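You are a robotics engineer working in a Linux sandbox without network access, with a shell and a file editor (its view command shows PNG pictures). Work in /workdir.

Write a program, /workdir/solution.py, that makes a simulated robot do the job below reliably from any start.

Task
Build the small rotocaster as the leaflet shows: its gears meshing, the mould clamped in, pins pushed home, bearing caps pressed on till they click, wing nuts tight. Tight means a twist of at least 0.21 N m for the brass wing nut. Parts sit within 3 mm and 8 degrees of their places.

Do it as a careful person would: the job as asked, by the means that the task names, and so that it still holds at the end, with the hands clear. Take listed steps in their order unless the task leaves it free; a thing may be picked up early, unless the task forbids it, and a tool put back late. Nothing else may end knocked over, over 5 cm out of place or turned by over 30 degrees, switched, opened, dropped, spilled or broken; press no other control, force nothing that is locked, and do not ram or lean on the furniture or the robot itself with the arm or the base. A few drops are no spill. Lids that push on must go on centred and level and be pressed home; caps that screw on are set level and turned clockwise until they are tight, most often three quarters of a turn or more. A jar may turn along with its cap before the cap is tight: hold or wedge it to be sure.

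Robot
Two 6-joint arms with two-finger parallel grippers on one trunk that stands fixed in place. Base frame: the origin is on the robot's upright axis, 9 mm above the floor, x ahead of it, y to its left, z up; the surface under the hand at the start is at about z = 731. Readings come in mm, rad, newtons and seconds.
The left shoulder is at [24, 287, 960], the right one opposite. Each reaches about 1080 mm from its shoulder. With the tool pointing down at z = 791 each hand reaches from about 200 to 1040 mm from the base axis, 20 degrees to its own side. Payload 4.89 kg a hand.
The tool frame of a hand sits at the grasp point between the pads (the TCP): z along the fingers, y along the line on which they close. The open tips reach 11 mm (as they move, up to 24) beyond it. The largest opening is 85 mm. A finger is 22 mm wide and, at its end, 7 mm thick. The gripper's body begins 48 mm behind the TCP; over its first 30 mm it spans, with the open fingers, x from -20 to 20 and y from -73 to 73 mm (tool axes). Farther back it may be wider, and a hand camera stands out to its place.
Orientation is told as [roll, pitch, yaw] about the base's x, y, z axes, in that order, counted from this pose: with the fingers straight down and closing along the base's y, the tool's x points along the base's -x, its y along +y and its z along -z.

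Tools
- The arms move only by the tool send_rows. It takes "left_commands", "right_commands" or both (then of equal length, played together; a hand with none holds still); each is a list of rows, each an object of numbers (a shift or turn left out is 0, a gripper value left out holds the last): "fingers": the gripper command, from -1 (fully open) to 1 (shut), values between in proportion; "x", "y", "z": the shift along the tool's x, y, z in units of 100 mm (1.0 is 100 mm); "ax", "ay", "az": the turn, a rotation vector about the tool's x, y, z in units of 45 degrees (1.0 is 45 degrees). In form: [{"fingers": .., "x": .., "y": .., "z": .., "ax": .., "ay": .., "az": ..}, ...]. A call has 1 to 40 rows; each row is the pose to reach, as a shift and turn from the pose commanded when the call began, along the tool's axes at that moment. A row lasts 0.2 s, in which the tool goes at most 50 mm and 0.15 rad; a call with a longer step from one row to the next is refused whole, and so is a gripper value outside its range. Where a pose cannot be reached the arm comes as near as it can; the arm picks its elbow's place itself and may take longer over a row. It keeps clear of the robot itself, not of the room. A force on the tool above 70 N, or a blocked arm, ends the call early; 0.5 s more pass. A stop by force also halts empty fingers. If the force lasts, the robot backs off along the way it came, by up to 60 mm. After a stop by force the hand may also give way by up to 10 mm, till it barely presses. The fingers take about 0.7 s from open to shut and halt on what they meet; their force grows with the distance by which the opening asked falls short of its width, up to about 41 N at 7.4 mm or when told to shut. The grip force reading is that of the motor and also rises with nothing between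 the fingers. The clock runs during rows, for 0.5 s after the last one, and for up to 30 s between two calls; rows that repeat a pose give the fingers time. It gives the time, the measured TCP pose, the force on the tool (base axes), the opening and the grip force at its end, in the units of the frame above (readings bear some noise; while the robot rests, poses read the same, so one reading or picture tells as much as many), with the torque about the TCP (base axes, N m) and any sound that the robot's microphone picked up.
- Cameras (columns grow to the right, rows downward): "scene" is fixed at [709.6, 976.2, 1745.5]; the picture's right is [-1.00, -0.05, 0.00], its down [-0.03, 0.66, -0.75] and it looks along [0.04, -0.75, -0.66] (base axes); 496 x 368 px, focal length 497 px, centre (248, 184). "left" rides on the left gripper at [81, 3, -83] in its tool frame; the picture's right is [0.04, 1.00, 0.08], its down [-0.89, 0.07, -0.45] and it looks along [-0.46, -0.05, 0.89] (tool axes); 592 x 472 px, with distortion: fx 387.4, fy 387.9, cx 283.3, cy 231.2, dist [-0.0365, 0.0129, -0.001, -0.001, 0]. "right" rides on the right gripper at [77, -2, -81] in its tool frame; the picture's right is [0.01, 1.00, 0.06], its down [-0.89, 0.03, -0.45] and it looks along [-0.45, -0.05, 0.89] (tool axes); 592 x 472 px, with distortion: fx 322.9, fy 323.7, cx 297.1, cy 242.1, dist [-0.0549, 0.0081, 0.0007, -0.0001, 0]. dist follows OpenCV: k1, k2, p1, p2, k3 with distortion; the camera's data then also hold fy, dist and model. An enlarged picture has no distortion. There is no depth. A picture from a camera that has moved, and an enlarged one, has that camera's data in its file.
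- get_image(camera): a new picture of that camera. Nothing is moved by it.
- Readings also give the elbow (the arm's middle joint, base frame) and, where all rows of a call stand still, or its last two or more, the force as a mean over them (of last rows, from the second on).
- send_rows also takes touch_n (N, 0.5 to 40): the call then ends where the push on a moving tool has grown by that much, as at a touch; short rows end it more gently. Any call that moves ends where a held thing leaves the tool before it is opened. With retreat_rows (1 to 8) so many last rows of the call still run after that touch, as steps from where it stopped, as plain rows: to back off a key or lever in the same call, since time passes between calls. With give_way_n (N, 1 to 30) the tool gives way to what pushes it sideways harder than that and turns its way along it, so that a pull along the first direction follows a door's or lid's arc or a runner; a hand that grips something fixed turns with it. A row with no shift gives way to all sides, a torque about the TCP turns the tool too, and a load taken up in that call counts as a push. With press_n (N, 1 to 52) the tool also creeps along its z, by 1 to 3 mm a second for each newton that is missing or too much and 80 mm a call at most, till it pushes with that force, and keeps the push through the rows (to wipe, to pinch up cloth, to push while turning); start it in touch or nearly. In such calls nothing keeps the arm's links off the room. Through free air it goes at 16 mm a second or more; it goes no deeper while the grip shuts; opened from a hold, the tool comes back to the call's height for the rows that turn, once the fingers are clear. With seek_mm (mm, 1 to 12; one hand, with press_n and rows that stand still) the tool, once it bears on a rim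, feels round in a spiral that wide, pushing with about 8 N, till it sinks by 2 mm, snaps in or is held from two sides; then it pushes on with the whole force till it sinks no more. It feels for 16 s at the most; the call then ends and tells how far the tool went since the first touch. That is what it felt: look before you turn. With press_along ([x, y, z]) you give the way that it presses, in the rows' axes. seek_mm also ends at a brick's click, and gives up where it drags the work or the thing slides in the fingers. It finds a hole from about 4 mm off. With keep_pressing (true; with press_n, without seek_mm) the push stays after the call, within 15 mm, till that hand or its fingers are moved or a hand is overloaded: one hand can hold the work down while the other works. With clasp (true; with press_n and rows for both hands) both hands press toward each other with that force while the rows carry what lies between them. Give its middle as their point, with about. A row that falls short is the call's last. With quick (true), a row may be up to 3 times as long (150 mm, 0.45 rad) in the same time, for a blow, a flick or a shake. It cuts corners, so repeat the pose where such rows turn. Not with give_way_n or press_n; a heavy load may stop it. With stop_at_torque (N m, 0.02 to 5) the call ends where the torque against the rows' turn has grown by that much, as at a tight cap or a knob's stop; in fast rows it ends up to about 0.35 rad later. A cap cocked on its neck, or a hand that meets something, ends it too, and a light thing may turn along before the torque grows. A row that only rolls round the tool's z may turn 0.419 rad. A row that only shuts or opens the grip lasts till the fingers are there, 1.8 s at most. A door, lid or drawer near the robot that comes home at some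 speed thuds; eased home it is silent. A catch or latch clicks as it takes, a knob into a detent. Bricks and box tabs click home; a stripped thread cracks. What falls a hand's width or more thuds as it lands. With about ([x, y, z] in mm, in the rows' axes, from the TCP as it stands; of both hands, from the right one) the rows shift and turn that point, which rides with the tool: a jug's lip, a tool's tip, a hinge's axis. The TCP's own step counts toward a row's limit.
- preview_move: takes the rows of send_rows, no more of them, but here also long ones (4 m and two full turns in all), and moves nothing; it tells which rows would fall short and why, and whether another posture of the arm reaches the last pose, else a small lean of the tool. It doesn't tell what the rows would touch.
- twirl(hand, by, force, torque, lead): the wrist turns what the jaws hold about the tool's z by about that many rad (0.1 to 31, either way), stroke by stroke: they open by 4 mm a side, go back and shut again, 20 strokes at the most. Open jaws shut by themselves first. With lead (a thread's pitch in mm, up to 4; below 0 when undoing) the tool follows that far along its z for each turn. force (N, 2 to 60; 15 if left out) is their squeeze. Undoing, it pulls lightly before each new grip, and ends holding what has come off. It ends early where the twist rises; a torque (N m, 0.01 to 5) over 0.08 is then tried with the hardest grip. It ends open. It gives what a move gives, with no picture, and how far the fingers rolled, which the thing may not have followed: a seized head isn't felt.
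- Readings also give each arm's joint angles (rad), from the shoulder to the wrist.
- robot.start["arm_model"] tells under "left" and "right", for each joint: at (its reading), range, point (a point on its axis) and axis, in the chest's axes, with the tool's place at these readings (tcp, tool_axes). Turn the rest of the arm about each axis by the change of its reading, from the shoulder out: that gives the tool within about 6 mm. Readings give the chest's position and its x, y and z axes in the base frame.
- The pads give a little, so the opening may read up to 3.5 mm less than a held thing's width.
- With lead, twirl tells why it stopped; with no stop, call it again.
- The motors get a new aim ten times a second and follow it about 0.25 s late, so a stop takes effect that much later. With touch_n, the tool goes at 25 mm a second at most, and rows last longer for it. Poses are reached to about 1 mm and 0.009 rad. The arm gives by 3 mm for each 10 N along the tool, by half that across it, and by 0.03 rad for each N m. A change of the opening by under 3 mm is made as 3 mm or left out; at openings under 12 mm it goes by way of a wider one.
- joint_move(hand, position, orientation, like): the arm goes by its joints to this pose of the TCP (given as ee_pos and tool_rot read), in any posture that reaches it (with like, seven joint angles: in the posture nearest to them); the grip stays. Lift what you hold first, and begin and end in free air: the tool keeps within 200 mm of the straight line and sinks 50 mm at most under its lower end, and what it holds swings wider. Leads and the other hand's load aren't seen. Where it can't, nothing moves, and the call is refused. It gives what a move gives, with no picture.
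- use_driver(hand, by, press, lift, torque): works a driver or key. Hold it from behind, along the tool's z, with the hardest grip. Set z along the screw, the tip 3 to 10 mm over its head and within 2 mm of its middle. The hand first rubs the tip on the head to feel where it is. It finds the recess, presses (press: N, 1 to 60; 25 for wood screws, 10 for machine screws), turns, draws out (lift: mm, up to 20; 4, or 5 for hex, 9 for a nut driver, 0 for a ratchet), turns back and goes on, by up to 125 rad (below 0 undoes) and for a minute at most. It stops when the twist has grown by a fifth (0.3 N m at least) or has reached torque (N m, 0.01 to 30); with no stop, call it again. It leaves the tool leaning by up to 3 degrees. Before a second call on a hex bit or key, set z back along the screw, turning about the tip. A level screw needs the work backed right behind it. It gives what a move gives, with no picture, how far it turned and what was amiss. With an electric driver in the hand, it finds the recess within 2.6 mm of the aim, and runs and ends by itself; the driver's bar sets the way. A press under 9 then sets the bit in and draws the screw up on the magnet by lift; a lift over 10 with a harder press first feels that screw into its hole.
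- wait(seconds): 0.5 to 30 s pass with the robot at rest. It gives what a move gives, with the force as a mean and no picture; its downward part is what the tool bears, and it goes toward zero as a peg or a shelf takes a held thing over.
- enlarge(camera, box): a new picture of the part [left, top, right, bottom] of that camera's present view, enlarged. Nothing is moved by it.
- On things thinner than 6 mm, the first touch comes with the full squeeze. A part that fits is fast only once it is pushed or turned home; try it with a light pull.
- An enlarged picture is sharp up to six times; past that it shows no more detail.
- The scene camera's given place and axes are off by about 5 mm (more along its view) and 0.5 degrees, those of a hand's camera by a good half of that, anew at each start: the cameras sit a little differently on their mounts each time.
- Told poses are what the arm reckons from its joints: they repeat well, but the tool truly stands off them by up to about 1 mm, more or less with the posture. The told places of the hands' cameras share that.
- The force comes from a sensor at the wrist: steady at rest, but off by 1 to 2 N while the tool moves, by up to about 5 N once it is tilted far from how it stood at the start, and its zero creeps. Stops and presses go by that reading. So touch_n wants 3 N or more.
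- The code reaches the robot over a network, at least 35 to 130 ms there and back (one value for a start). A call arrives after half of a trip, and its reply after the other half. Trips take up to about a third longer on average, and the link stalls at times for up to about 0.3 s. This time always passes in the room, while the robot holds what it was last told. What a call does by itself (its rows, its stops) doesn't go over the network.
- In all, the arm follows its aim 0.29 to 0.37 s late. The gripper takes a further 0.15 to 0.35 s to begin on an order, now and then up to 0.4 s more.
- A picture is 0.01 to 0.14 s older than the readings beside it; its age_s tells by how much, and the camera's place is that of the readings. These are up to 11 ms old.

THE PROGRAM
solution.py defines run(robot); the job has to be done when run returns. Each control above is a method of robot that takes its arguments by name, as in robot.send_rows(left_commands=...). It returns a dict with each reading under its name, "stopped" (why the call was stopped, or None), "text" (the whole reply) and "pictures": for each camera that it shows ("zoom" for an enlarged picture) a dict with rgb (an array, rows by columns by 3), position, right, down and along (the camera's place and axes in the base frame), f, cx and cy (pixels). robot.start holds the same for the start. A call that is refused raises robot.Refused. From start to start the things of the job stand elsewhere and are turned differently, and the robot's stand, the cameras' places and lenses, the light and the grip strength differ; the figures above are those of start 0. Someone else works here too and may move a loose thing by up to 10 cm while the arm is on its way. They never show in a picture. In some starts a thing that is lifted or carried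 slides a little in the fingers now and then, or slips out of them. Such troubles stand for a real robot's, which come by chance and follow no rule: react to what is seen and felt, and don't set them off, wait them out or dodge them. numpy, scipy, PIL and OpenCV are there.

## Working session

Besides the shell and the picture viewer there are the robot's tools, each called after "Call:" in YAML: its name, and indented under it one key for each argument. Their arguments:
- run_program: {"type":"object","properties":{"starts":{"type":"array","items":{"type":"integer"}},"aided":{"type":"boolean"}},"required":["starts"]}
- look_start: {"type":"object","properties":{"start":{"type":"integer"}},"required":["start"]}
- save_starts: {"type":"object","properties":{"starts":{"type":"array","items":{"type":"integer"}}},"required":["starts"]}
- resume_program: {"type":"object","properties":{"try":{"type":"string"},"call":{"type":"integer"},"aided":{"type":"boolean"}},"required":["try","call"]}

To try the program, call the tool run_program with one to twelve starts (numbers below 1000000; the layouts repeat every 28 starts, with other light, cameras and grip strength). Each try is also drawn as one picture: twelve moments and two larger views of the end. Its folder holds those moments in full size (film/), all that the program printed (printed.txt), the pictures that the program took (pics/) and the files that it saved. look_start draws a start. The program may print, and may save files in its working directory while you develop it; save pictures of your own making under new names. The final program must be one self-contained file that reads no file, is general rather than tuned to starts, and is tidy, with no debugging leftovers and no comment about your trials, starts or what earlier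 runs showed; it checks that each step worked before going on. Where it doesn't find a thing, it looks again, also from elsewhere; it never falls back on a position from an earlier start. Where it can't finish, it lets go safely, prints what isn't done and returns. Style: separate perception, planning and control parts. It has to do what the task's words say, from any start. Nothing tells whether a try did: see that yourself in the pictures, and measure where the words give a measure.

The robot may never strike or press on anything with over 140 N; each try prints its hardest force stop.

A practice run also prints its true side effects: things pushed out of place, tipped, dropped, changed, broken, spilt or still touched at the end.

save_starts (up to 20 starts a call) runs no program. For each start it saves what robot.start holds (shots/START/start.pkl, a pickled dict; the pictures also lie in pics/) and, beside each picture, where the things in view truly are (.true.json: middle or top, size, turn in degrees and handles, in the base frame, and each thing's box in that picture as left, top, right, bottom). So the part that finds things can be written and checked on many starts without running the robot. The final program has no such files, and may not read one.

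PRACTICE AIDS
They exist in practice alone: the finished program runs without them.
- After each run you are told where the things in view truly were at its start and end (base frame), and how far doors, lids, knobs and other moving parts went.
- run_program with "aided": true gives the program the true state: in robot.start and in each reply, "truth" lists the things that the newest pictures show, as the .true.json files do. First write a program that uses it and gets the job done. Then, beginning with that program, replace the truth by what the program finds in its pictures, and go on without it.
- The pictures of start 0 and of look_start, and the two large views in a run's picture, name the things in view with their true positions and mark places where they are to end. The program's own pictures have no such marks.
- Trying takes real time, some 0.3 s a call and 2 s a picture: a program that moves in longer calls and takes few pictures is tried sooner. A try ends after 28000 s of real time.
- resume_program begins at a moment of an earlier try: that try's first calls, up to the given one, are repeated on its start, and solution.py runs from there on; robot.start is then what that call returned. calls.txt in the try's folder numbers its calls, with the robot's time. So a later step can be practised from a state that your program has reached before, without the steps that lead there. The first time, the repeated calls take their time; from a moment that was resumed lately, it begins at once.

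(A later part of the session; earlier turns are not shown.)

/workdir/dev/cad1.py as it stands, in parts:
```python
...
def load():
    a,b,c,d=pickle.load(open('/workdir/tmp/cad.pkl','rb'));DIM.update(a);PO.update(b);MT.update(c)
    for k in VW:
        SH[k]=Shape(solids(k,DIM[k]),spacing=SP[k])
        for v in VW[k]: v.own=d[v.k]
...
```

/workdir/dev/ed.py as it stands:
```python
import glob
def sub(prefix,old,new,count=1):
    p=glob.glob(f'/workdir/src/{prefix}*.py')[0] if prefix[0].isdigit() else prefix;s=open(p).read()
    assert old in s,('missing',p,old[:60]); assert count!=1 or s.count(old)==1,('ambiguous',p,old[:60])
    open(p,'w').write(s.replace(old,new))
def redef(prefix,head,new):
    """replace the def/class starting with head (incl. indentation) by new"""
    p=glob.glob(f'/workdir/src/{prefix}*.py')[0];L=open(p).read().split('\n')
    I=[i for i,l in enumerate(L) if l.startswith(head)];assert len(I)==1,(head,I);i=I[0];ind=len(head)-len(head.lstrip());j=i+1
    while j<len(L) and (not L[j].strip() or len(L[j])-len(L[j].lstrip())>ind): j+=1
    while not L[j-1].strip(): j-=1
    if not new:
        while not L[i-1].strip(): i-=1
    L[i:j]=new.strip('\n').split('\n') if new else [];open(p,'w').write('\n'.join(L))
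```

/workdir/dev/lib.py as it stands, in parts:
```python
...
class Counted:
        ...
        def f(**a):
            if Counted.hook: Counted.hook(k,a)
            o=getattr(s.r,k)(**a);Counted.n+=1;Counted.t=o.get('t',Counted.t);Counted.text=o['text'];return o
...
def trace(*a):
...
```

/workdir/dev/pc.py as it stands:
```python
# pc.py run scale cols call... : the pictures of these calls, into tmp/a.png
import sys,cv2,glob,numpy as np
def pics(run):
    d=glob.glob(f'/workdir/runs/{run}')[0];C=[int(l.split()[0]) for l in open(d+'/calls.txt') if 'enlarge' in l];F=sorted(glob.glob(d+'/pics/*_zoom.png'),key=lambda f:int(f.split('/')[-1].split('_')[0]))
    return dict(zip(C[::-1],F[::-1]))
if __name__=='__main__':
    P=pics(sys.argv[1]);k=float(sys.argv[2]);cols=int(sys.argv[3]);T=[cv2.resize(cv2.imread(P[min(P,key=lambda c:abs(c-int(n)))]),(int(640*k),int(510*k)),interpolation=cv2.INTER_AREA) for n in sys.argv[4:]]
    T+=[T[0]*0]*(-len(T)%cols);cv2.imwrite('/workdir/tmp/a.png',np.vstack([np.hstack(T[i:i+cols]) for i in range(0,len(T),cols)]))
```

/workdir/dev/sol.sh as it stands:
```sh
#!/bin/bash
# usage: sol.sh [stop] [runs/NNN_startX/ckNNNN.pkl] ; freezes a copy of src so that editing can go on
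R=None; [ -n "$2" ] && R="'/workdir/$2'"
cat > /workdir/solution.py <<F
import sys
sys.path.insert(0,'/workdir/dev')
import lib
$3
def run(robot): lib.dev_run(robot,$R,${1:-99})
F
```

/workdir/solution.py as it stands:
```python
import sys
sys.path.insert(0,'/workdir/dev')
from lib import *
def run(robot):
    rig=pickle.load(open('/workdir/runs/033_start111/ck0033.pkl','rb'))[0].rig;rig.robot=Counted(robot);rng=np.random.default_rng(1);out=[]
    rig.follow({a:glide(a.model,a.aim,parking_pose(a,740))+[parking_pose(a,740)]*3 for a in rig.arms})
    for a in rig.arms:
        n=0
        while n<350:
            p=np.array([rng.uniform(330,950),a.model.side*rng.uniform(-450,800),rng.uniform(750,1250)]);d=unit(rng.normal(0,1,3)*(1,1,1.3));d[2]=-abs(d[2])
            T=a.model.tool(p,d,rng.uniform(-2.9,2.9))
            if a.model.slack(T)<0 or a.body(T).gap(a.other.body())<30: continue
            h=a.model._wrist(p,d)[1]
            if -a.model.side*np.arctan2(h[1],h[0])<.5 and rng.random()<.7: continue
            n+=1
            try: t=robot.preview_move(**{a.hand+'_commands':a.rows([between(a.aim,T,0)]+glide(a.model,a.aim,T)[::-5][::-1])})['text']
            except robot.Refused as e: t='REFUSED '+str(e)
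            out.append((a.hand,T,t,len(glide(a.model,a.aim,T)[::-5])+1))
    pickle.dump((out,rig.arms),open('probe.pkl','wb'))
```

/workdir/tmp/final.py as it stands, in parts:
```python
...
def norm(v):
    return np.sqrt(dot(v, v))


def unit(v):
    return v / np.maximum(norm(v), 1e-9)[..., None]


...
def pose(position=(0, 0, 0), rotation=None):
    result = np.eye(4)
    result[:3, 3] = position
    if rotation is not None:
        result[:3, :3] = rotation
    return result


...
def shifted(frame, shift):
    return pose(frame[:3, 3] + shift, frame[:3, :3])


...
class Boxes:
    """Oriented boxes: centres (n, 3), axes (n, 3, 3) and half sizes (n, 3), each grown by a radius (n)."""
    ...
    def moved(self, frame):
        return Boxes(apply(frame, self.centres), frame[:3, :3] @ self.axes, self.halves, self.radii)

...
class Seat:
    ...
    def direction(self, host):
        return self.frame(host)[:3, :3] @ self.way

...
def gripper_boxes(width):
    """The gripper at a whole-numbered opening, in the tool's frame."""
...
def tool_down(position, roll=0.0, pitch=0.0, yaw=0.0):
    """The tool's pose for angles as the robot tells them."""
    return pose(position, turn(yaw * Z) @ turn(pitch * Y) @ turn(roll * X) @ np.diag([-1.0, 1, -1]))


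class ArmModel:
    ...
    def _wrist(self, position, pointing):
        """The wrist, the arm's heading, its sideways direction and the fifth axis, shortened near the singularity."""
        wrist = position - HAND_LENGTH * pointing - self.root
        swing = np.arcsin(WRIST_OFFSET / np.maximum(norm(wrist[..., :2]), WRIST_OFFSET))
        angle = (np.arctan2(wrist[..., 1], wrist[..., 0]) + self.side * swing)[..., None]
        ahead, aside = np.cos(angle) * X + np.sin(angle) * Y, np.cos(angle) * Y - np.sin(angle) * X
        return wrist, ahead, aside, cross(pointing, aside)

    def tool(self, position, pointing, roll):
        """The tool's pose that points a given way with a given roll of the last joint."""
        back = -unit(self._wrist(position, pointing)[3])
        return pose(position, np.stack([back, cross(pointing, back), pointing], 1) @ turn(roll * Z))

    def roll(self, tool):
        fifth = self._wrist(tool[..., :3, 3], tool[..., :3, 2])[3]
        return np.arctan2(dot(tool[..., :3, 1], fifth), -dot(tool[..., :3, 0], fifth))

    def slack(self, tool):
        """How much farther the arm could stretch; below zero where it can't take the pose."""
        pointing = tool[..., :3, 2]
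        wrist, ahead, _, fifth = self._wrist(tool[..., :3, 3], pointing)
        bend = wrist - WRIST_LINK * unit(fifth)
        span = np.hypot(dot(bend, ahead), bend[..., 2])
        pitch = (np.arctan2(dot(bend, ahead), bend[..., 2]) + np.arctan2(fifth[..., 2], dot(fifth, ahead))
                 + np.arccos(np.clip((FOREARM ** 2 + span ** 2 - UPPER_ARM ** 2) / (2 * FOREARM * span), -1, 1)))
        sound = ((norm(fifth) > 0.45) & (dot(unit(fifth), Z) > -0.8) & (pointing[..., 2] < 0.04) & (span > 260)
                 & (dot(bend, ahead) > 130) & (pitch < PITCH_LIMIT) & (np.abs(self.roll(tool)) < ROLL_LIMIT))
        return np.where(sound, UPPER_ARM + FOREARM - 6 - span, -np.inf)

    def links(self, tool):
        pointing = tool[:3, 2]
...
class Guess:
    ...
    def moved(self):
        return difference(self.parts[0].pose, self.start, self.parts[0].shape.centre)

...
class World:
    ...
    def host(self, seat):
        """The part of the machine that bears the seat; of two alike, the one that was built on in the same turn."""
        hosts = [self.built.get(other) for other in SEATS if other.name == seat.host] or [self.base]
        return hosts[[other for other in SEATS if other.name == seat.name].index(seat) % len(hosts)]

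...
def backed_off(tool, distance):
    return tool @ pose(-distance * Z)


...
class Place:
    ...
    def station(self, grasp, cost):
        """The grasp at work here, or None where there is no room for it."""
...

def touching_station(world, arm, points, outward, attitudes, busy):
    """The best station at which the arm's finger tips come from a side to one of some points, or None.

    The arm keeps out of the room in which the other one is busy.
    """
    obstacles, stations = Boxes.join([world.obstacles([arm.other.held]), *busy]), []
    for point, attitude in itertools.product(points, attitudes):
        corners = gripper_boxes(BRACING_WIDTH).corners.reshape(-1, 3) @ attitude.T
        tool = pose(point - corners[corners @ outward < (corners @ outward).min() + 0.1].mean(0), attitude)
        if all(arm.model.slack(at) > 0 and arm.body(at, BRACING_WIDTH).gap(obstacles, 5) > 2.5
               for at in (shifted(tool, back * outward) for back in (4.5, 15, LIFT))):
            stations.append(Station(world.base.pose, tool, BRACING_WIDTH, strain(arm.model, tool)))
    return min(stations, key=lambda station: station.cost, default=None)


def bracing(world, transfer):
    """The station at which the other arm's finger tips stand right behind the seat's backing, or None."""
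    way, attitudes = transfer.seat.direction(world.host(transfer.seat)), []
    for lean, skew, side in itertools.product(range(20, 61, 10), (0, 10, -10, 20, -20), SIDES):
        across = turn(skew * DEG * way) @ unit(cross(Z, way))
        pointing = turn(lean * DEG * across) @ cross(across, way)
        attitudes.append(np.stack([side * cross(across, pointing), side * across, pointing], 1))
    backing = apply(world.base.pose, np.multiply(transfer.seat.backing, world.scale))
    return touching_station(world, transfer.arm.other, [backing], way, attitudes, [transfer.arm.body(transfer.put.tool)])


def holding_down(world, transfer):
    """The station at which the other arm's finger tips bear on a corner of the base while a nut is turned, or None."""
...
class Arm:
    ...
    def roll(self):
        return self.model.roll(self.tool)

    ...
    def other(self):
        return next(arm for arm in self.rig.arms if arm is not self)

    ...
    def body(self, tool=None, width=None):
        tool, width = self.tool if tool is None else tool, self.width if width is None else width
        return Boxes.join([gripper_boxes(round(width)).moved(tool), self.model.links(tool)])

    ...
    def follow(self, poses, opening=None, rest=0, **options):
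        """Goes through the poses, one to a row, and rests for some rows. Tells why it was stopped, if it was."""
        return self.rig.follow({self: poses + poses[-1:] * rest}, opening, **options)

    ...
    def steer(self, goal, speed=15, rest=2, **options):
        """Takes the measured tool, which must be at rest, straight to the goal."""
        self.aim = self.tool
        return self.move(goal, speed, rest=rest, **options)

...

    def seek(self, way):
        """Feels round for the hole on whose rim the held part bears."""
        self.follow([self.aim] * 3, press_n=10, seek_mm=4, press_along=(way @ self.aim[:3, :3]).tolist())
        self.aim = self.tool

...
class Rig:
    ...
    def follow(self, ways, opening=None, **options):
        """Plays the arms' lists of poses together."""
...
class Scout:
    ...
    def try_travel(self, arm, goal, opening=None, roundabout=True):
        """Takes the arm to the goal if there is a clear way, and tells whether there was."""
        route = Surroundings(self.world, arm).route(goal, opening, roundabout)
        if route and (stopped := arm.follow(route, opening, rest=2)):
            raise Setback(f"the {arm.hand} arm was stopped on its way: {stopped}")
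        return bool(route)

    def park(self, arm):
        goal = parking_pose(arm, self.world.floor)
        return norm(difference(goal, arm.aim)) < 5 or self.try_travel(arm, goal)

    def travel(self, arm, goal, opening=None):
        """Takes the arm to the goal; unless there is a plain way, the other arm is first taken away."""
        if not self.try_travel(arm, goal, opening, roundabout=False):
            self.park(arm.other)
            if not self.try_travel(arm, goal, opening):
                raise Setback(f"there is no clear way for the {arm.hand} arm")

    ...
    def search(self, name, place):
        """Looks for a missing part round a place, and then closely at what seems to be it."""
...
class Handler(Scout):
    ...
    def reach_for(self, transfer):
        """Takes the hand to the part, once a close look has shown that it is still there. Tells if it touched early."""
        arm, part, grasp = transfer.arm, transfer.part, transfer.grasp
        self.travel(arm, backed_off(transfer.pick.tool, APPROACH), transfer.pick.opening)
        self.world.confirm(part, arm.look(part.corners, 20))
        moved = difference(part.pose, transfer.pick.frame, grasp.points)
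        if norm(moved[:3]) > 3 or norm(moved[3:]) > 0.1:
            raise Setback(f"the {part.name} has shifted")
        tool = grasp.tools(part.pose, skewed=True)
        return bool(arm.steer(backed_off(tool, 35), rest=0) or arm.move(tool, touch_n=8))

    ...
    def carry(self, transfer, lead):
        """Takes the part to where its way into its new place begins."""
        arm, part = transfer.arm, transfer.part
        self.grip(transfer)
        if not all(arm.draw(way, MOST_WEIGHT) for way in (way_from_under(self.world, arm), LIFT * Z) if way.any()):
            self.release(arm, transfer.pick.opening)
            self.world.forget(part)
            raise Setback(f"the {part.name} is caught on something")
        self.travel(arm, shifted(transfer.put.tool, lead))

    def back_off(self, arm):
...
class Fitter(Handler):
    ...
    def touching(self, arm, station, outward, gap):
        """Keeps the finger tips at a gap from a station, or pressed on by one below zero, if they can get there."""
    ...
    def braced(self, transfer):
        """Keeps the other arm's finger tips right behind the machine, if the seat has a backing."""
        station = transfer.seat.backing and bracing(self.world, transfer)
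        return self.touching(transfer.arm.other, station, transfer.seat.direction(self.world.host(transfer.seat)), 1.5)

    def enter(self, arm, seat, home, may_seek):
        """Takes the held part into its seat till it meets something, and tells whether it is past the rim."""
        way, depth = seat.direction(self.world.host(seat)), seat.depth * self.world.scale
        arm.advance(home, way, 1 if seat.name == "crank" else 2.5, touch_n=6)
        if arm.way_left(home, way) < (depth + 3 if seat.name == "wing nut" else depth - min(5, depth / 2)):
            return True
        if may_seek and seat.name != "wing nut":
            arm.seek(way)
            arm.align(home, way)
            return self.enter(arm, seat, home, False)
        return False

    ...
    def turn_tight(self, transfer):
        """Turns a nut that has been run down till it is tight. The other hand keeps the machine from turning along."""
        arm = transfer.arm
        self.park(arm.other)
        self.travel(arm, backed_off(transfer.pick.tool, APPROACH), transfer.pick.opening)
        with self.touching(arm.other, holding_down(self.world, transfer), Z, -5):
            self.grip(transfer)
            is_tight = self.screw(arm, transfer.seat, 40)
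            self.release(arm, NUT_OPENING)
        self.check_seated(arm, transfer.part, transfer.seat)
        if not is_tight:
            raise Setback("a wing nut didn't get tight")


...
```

```bash
cd /workdir/dev && cat > t2.py <<'E'
from rv import *
import re,collections
out,arms=pickle.load(open('../runs/035_start111/probe.pkl','rb'));A={a.hand:a for a in arms}
C=collections.Counter(re.sub(r'[-\d.]+','#',t)[:150] for _,_,t,_ in out)
for t,n in C.most_common(8): print(n,t)
rows=[]
for h,T,t,n in out:
    m=re.search(rf'row {n}: ([^;]*)',t);a=A[h];L=a.model.links(T);e=(L.centres[1]-L.halves[1,2]*L.axes[1,:,2])*(1,a.model.side,1)
    hd=a.model._wrist(T[:3,3],T[:3,2])[1];rows.append((m.group(1) if m else 'ok' if 'short' not in t else 'way',round(-a.model.side*np.arctan2(hd[1],hd[0]),2),e.round(),T[:3,3].round(),T[:3,2]))
print(collections.Counter(r[0] for r in rows))
for r in sorted(rows,key=lambda r:r[2][0]):
    if r[0] not in('ok','way') or r[2][0]<150 and r[2][1]<200: print(r[0][-14:],*r[1:4])
E
python3 t2.py | cut -c1-200 | head -120
```

```text
656 every row is in reach
12 left hand would fall short: row # (row #: joint # at its end (# is at the shoulder); short by # mm and # rad; another posture of the arm reaches the l
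12 right hand would fall short: row # (row #: joint # at its end (# is at the shoulder); short by # mm and # rad; another posture of the arm reaches the 
8 left hand would fall short: row #, # (row #: joint # at its end (# is at the shoulder); short by # mm and # rad; another posture of the arm reaches th
5 right hand would fall short: row # (row #: the arm would meet the robot's body; short by # mm and # rad; no clear posture reaches the last pose from h
2 left hand would fall short: row # (row #: the arm would meet the robot's body; short by # mm and # rad; no clear posture reaches the last pose from he
2 right hand would fall short: row #, # (row #: joint # at its end (# is at the shoulder); short by # mm and # rad; another posture of the arm reaches t
1 left hand would fall short: row # (row #: the arm would meet the robot's body; short by # mm and # rad; another posture of the arm reaches the last po
Counter({'ok': 656, 'joint 6 at its end (1 is at the shoulder)': 23, 'way': 12, "the arm would meet the robot's body": 8, 'joint 3 at its end (1 is at the shoulder)': 1})
 the shoulder) 0.54 [-137.  351. 1363.] [ 419. -183. 1238.]
 the shoulder) 0.87 [ -71.  327. 1385.] [ 404.   69. 1181.]
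ok -0.46 [ -53.  185. 1332.] [ 511.  304. 1210.]
e robot's body 0.89 [ -48.  299. 1384.] [ 441.  -69. 1190.]
e robot's body 0.98 [ -44.  287. 1382.] [ 401.  -31. 1068.]
ok 1.16 [  33.   80. 1260.] [344. -81. 855.]
ok 1.0 [  34.  165. 1335.] [331.  88. 808.]
ok 0.97 [  39.  168. 1337.] [373. 160. 921.]
ok 0.92 [  39.  185. 1348.] [457. 125. 976.]
ok 0.9 [  40.  189. 1351.] [379. 163. 956.]
ok 0.94 [  42.  175. 1342.] [ 498.  189. 1176.]
ok 1.07 [  42.  121. 1301.] [ 376.  391. 1069.]
way 0.92 [  43.  178. 1344.] [ 436. -177. 1222.]
ok 0.84 [  45.  197. 1355.] [ 489.  -45. 1052.]
ok 1.01 [  45.  144. 1321.] [ 482.  111. 1002.]
 the shoulder) 0.81 [  46.  202. 1358.] [425. -26. 886.]
ok 0.9 [  47.  179. 1345.] [ 346. -256.  970.]
ok 1.02 [  48.  135. 1314.] [ 370. -322. 1050.]
ok 0.98 [  49.  150. 1325.] [ 357.  178. 1157.]
way 0.96 [  53.  149. 1325.] [ 335.  405. 1205.]
ok 1.08 [  54.   92. 1274.] [ 363. -138.  799.]
 the shoulder) 0.87 [  58.  174. 1342.] [331. 283. 996.]
ok 0.77 [  59.  198. 1356.] [ 412. -127.  850.]
ok 0.8 [  60.  190. 1352.] [ 523.  156. 1098.]
ok 0.92 [  60.  157. 1330.] [487. 188. 992.]
ok 0.99 [  61.  127. 1307.] [ 331. -247. 1110.]
ok 0.82 [  61.  185. 1349.] [ 402. -141.  994.]
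ok -0.78 [  62.  197. 1356.] [ 391. -596. 1075.]
 the shoulder) -0.52 [  64.  237. 1376.] [ 394.  617. 1054.]
ok 1.01 [  65.  111. 1293.] [ 479. -246. 1134.]
ok 0.87 [  67.  163. 1334.] [ 436. -165. 1033.]
ok 0.94 [  68.  140. 1317.] [412. 165. 890.]
ok 0.95 [  69.  131. 1310.] [ 475. -286. 1228.]
ok 0.81 [  69.  180. 1345.] [490.  45. 927.]
ok 0.95 [  70.  130. 1310.] [386. 304. 964.]
ok 0.75 [  71.  190. 1351.] [ 582.  165. 1200.]
way 0.93 [  72.  137. 1315.] [ 412.  -32. 1134.]
ok 0.75 [  72.  190. 1352.] [ 561.  -75. 1033.]
ok 0.98 [  72.  117. 1298.] [445. 311. 977.]
ok 1.07 [  72.   67. 1246.] [492. 220. 934.]
ok 1.08 [  73.   55. 1230.] [ 466. -387.  984.]
ok 0.93 [  76.  130. 1309.] [ 386. -361. 1068.]
ok 0.92 [  78.  131. 1310.] [ 354. -174. 1109.]
e robot's body 1.13 [  78.    5. 1144.] [387. 300. 812.]
ok 0.85 [  79.  156. 1329.] [ 550. -211. 1173.]
ok 1.01 [  80.   89. 1270.] [ 470. -247.  924.]
ok 0.74 [  80.  185. 1348.] [348. -36. 784.]
ok 0.89 [  81.  139. 1316.] [ 499.  306. 1124.]
ok 0.85 [  82.  151. 1326.] [427. 179. 900.]
ok 1.07 [  82.   49. 1220.] [453. 265. 907.]
ok 0.99 [  83.   95. 1276.] [ 543.  179. 1213.]
 the shoulder) 0.9 [  83.  135. 1313.] [374.  68. 938.]
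ok 0.78 [  85.  171. 1339.] [396. -78. 847.]
ok 1.05 [  85.   57. 1232.] [512. 287. 945.]
ok 0.85 [  87.  146. 1321.] [ 388. -351. 1086.]
ok 0.98 [  93.   84. 1264.] [400. 366. 979.]
ok 0.66 [  95.  191. 1351.] [550.  71. 935.]
ok 0.99 [  97.   72. 1250.] [ 524.  213. 1168.]
ok 0.76 [  98.  164. 1333.] [ 433.  316. 1188.]
e robot's body 1.08 [  99.    5. 1140.] [ 387. -295.  848.]
ok 0.9 [  99.  113. 1292.] [440. -11. 797.]
ok 1.06 [  99.   21. 1173.] [402. 406. 866.]
ok 1.09 [ 102.   -3. 1121.] [ 562.  386. 1050.]
ok 0.74 [ 106.  162. 1331.] [ 488.  -51. 1087.]
 the shoulder) 0.79 [ 106.  147. 1320.] [ 602.  112. 1022.]
ok 0.86 [ 106.  121. 1299.] [413. 139. 795.]
ok 1.03 [ 107.   30. 1187.] [489. 194. 764.]
ok 0.84 [ 108.  126. 1303.] [466.  38. 822.]
ok 0.66 [ 109.  181. 1343.] [ 403.   22. 1047.]
ok 0.99 [ 110.   53. 1223.] [381. 384. 830.]
ok 0.62 [ 110.  188. 1348.] [347.  48. 906.]
ok 0.75 [ 111.  152. 1323.] [477.  76. 895.]
ok 0.79 [ 112.  141. 1315.] [ 354. -203.  936.]
ok 0.78 [ 112.  144. 1317.] [438. 260. 971.]
ok 1.09 [112. -26. 890.] [535. 389. 813.]
ok 1.03 [ 112.   23. 1175.] [512. 193. 799.]
ok 0.84 [ 113.  123. 1300.] [ 359.  384. 1101.]
ok 0.61 [ 114.  186. 1346.] [ 630.   -2. 1022.]
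ok 0.86 [ 114.  113. 1291.] [ 470. -324.  972.]
e robot's body 0.89 [ 115.   98. 1276.] [ 507.    3. 1004.]
ok 0.61 [ 116.  185. 1345.] [ 603.   71. 1104.]
ok 0.96 [ 116.   63. 1235.] [ 454.  -93. 1055.]
ok 0.62 [ 116.  184. 1344.] [424. -27. 796.]
ok 0.88 [ 117.  102. 1279.] [ 443. -115.  797.]
ok 0.91 [ 117.   88. 1265.] [ 372.  297. 1072.]
ok 0.71 [ 117.  160. 1328.] [ 517.  -20. 1126.]
ok 0.53 [ 118.  199. 1353.] [ 494.  -75. 1195.]
ok 0.79 [ 118.  133. 1307.] [ 433.  -22. 1036.]
 the shoulder) 0.67 [ 119.  169. 1334.] [ 591.  -43. 1058.]
ok 0.82 [ 121.  122. 1297.] [459.  17. 820.]
ok 0.95 [ 121.   57. 1226.] [496. 246. 808.]
 the shoulder) 0.83 [ 121.  115. 1291.] [458. 126. 945.]
ok 0.66 [ 122.  170. 1334.] [335. -13. 937.]
ok 1.02 [ 122.   16. 1157.] [ 605.  360. 1151.]
ok 0.87 [ 122.   99. 1275.] [347. 146. 781.]
ok 0.87 [ 123.   98. 1274.] [ 641. -242. 1208.]
ok 0.76 [ 123.  141. 1313.] [ 336.  229. 1240.]
 the shoulder) 0.96 [ 123.   48. 1213.] [390. 163. 948.]
ok 0.7 [ 124.  157. 1324.] [ 469. -292. 1109.]
ok 0.59 [ 126.  184. 1342.] [ 687.  -77. 1151.]
ok 0.78 [ 127.  127. 1301.] [449.   9. 758.]
ok 0.92 [ 127.   70. 1242.] [ 404. -420. 1051.]
ok 0.91 [ 127.   73. 1246.] [450. 172. 948.]
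ok 0.93 [ 128.   59. 1227.] [372. 140. 778.]
ok 0.69 [ 128.  156. 1324.] [379. 219. 987.]
ok 0.76 [ 129.  133. 1305.] [ 511. -306. 1226.]
ok 0.96 [ 129.   42. 1202.] [336. 426. 853.]
ok 0.86 [ 130.   94. 1268.] [ 412. -289.  831.]
ok 0.97 [ 131.   31. 1183.] [580. 305. 929.]
ok 0.81 [ 132.  114. 1288.] [ 501. -139. 1088.]
ok 0.91 [ 132.   68. 1238.] [ 582. -169.  919.]
```

```bash
cd /workdir/dev && cat > t2.py <<'E'
from rv import *
import re,collections
out,arms=pickle.load(open('../runs/035_start111/probe.pkl','rb'));A={a.hand:a for a in arms}
out.append(('right',tool_down((607.8, 85.1, 964.8),-0.063, -1.063, -0.626),"row 1: body*;",1))
R=[];G=[]
for h,T,t,n in out:
    m=re.search(rf'row {n}: ([^;]*)',t);a=A[h];L=a.model.links(T);f=a.model._wrist(T[:3,3],T[:3,2])[3]
    fore=Boxes(L.centres[:3],L.axes[:3],L.halves[:3],L.radii[:3]);g=gripper_boxes(85).moved(T).gap(fore,100)
    if m and 'body' in m.group(1): print(h,T[:3,3].round(),T[:3,2],'fifth',f,'roll',round(a.model.roll(T),2),'self',round(g),re.search(r'short by[^;]*',t) and re.search(r'short by[^;]*',t).group(0))
    elif m: R.append(round(float(a.model.roll(T)),1))
    elif 'short' not in t: G.append(g)
print(R,np.sort(G)[:20].round())
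a,b=A['left'],A['right'];print(a.body(tool_down((610.4,-126,780.9)),40).gap(b.body(tool_down((628.2, 83.1, 901.5),-1.313, 0.065, 1.331),40),100))
E
python3 t2.py | cut -c1-200
```

```text
left [869. -23. 997.] [ 0.65  0.6  -0.46] fifth [ 0.38 -0.25  0.21] roll -0.9 self 13 short by 45.0 mm and 0.105 rad
left [ 387. -295.  848.] [ 0.75 -0.64 -0.14] fifth [ 0.07 -0.12  0.92] roll 0.27 self 54 short by 103.0 mm and 0.157 rad
left [847. 510. 990.] [ 0.13  0.88 -0.45] fifth [0.45 0.01 0.14] roll 1.72 self 13 short by 20.0 mm and 0.087 rad
right [ 441.  -69. 1190.] [ 0.94 -0.21 -0.27] fifth [0.17 0.21 0.43] roll -2.31 self 6 short by 17.0 mm and 0.07 rad
right [ 852.  -33. 1245.] [ 0.67 -0.62 -0.4 ] fifth [0.34 0.21 0.25] roll -2.19 self 9 short by 70.0 mm and 0.192 rad
right [ 401.  -31. 1068.] [ 0.75 -0.38 -0.55] fifth [0.3  0.45 0.1 ] roll -2.07 self 19 short by 8.0 mm and 0.035 rad
right [387. 300. 812.] [ 0.8   0.51 -0.31] fifth [0.13 0.28 0.8 ] roll -0.91 self 15 short by 103.0 mm and 0.157 rad
right [ 507.    3. 1004.] [ 0.97 -0.2  -0.11] fifth [0.07 0.09 0.45] roll -2.43 self 2 short by 9.0 mm and 0.017 rad
right [608.  85. 965.] [ 0.67 -0.56 -0.49] fifth [0.32 0.36 0.02] roll 1.49 self 14 None
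[2.8, -2.7, 2.7, -2.5, 2.8, 2.5, 2.7, -2.6, 2.9, 2.8, 2.6, 2.8, -2.6, -2.5, -2.2, -2.7, -2.5, -2.8, 2.6, -2.5, -2.6, -2.6, -2.8, -2.7] [-54. -35. -33. -27. -27. -25. -15. -15. -14. -13. -12. -10. -10.
11.103331638754302
```

```bash
cd /workdir/dev && cat > t2.py <<'E'
from rv import *
import re,collections
out,arms=pickle.load(open('../runs/035_start111/probe.pkl','rb'));A={a.hand:a for a in arms};k=0;G=[]
for h,T,t,n in out:
    m=re.search(rf'row {n}: ([^;]*)',t);a=A[h];f=a.model._wrist(T[:3,3],T[:3,2]);L=a.model.links(T)
    if m and 'joint 6' in m.group(1) and k<8: k+=1;print(h,T[:3,2],f[3],round(a.model.roll(T),2),re.search(r'short by[^;]*',t).group(0))
    fore=Boxes(L.centres[:3],L.axes[:3],L.halves[:3],L.radii[:3]);g=gripper_boxes(85).moved(T).gap(fore,100)
    if g<5: G.append((round(g),round(float(a.model.side*T[:3,2]@f[2]),2),round(float(unit(f[3])[2]),2),round(float(a.model.roll(T)),1)))
print(sorted(G))
print(pickle.load(open('../shots/103/start.pkl','rb'))['arm_model']['left']['range'])
E
python3 t2.py | cut -c1-900
```

```text
left [ 0.81 -0.58 -0.1 ] [ 0.09 -0.06  0.99] 2.75 short by 12.0 mm and 0.541 rad
left [-0.27  0.5  -0.82] [0.71 0.41 0.02] -2.69 short by 3.0 mm and 0.471 rad
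left [-0.04  0.85 -0.53] [ 0.44 -0.29 -0.5 ] 2.75 short by 6.0 mm and 0.384 rad
left [ 0.19 -0.2  -0.96] [ 0.39  0.88 -0.1 ] -2.47 short by 4.0 mm and 0.716 rad
left [ 0.52  0.37 -0.77] [ 0.57 -0.52  0.13] 2.82 short by 7.0 mm and 0.332 rad
left [ 0.27 -0.19 -0.95] [ 0.77 -0.54  0.33] 2.66 short by 13.0 mm and 0.541 rad
left [ 0.27 -0.   -0.96] [0.78 0.56 0.22] -2.6 short by 10.0 mm and 0.593 rad
left [ 0.79  0.31 -0.53] [ 0.31 -0.43  0.22] 2.86 short by 5.0 mm and 0.244 rad
[(-54, 0.89, 0.99, -1.2), (-35, 0.88, 0.62, -0.6), (-33, 0.89, -0.47, -0.3), (-27, 0.81, 0.73, 0.9), (-27, 0.86, 0.78, 0.3), (-25, 0.83, 0.42, 0.6), (-15, 0.76, -0.28, 0.4), (-15, 0.77, -0.45, -0.4), (-14, 0.75, 0.68, 1.1), (-13, 0.76, 0.54, -0.7), (-12, 0.74, 0.61, -0.6), (-10, 0.67, -0.78, 0.6), (-10, 0.71, 0.52, -1.0), (-10, 0.89, -0.29, 1.1), (-4, 0.7, -0.36, -0.7), (-4, 0.76, 0.92, 1.1), (0, 0.72, -0.3, 0.3), (1, 0.66, -0.75, 0.2), (1, 0.84, 0.7, -0.1), (2, 0.67, 0.32, 0.8), (2, 0.67, 0.6, -0.6), (2, 0.76, 0.05, 0.2), (2, 0.8, 0.66, 1.2), (2, 0.88, 0.97, -2.4), (3, 0.76, 1.0, 2.2), (5, 0.88, 0.93, 2.2)]
[[-2.96706, 2.96706], [-1.65806, 1.95477], [0.0, 0.0], [0.03491, 2.86234], [-1.15192, 4.76475], [-2.96706, 2.96706], [-3.05433, 3.05433]]
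```

```bash
cd /workdir/dev && cat > /tmp/e1.py <<'E'
from ed import *
redef('30','    def slack','''    def slack(self, tool):
        """How much farther the arm could stretch; below zero where it can't take the pose or would meet itself."""
        pointing, roll = tool[..., :3, 2], self.roll(tool)
        wrist, ahead, aside, fifth = self._wrist(tool[..., :3, 3], pointing)
        bend = wrist - WRIST_LINK * unit(fifth)
        span = np.hypot(dot(bend, ahead), bend[..., 2])
        pitch = (np.arctan2(dot(bend, ahead), bend[..., 2]) + np.arctan2(fifth[..., 2], dot(fifth, ahead))
                 + np.arccos(np.clip((FOREARM ** 2 + span ** 2 - UPPER_ARM ** 2) / (2 * FOREARM * span), -1, 1)))
        sound = ((norm(fifth) > 0.45) & (dot(unit(fifth), Z) > -0.8) & (pointing[..., 2] < 0.04) & (span > 260)
                 & (dot(bend, ahead) > 130) & (pitch < PITCH_LIMIT) & (np.abs(roll) < ROLL_LIMIT)
                 & (self.side * dot(pointing, aside) < 0.73 - 0.07 * np.cos(roll)))
        return np.where(sound, UPPER_ARM + FOREARM - 6 - span, -np.inf)
''')
sub('65','''    def travel(self, arm, goal, opening=None):
        """Takes the arm to the goal; unless there is a plain way, the other arm is first taken away."""
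''','''    def make_room(self, arm, tool):
        """Takes the other arm away if this one would come near it at a pose."""
        if arm.body(tool).gap(arm.other.body(), MARGIN) < MARGIN:
            self.park(arm.other)

    def travel(self, arm, goal, opening=None):
        """Takes the arm to the goal; unless there is a plain way, the other arm is first taken away."""
''')
sub('70','''        self.travel(arm, backed_off(transfer.pick.tool, APPROACH), transfer.pick.opening)
        self.world.confirm''','''        self.make_room(arm, transfer.pick.tool)
        self.travel(arm, backed_off(transfer.pick.tool, APPROACH), transfer.pick.opening)
        self.world.confirm''')
sub('70','''        self.travel(arm, shifted(transfer.put.tool, lead))
''','''        self.make_room(arm, transfer.put.tool)
        self.travel(arm, shifted(transfer.put.tool, lead))
''')
redef('70','    def touching','''    def touching(self, arm, station, outward, force=None):
        """Keeps the arm's finger tips right before a station, or pressed on there, if they can get to it."""
        if station and self.try_travel(arm, shifted(station.tool, LIFT * outward), station.opening):
            arm.steer(shifted(station.tool, 1.5 * outward), 6)
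            if force:
                arm.press(-outward, force, keep_pressing=True)
            if force: trace("touching", arm.force)
            yield
            if force: trace("touched", arm.force)
            arm.steer(shifted(arm.tool, LIFT * outward), rest=0)
        else:
            if force or station: trace("not touching", bool(station))
            yield
''')
sub('70',', transfer.seat.direction(self.world.host(transfer.seat)), 1.5)',', transfer.seat.direction(self.world.host(transfer.seat)))')
sub('70','holding_down(self.world, transfer), Z, -5)','holding_down(self.world, transfer), Z, 10)')
redef('60','    def seek','''    def press(self, way, force, **options):
        """Lets the tool creep along a way till it pushes with a force."""
        self.follow([self.aim] * 5, press_n=force, press_along=(way @ self.aim[:3, :3]).tolist(), **options)
        trace("seek", self.rig.robot.text)
        self.aim = self.tool
''')
sub('70','arm.seek(way)','arm.press(way, 10, seek_mm=4)')
sub('70','''        """Takes the held part into its seat till it meets something, and tells whether it is past the rim."""''','''        """Takes the held part into its seat, if need be feeling round for it. Tells whether it is past the rim."""''')
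sub('55','''    return touching_station(world, transfer.arm.other, [backing], way, attitudes, [transfer.arm.body(transfer.put.tool)])''','''    return touching_station(world, arm.other, [backing], way, attitudes, [arm.body(transfer.put.tool)])''')
sub('55','''    way, attitudes = transfer.seat.direction(world.host(transfer.seat)), []''','''    arm, way, attitudes = transfer.arm, transfer.seat.direction(world.host(transfer.seat)), []''')
E
PYTHONPATH=. python3 /tmp/e1.py; cd ..; ls runs/033_start133/ck07*; dev/sol.sh 99 runs/033_start133/ck0711.pkl; grep "== built" runs/033_start133/log.txt | tail -7
```

```text
runs/033_start133/ck0712.pkl
runs/033_start133/ck0779.pkl
[682] == built 15 t 1237 real 1389
[712] == built 16 t 1298 real 1449
[779] == built 16 t 1386 real 1579
[934] == built 16 t 1569 real 1904
[960] == built 17 t 1634 real 1948
[980] == built 17 t 1670 real 1973
[991] == built 17 t 1687 real 1986
```

```bash
cd /workdir; dev/sol.sh; cp -r src tmp/src_036
```

```text
(no output)
```

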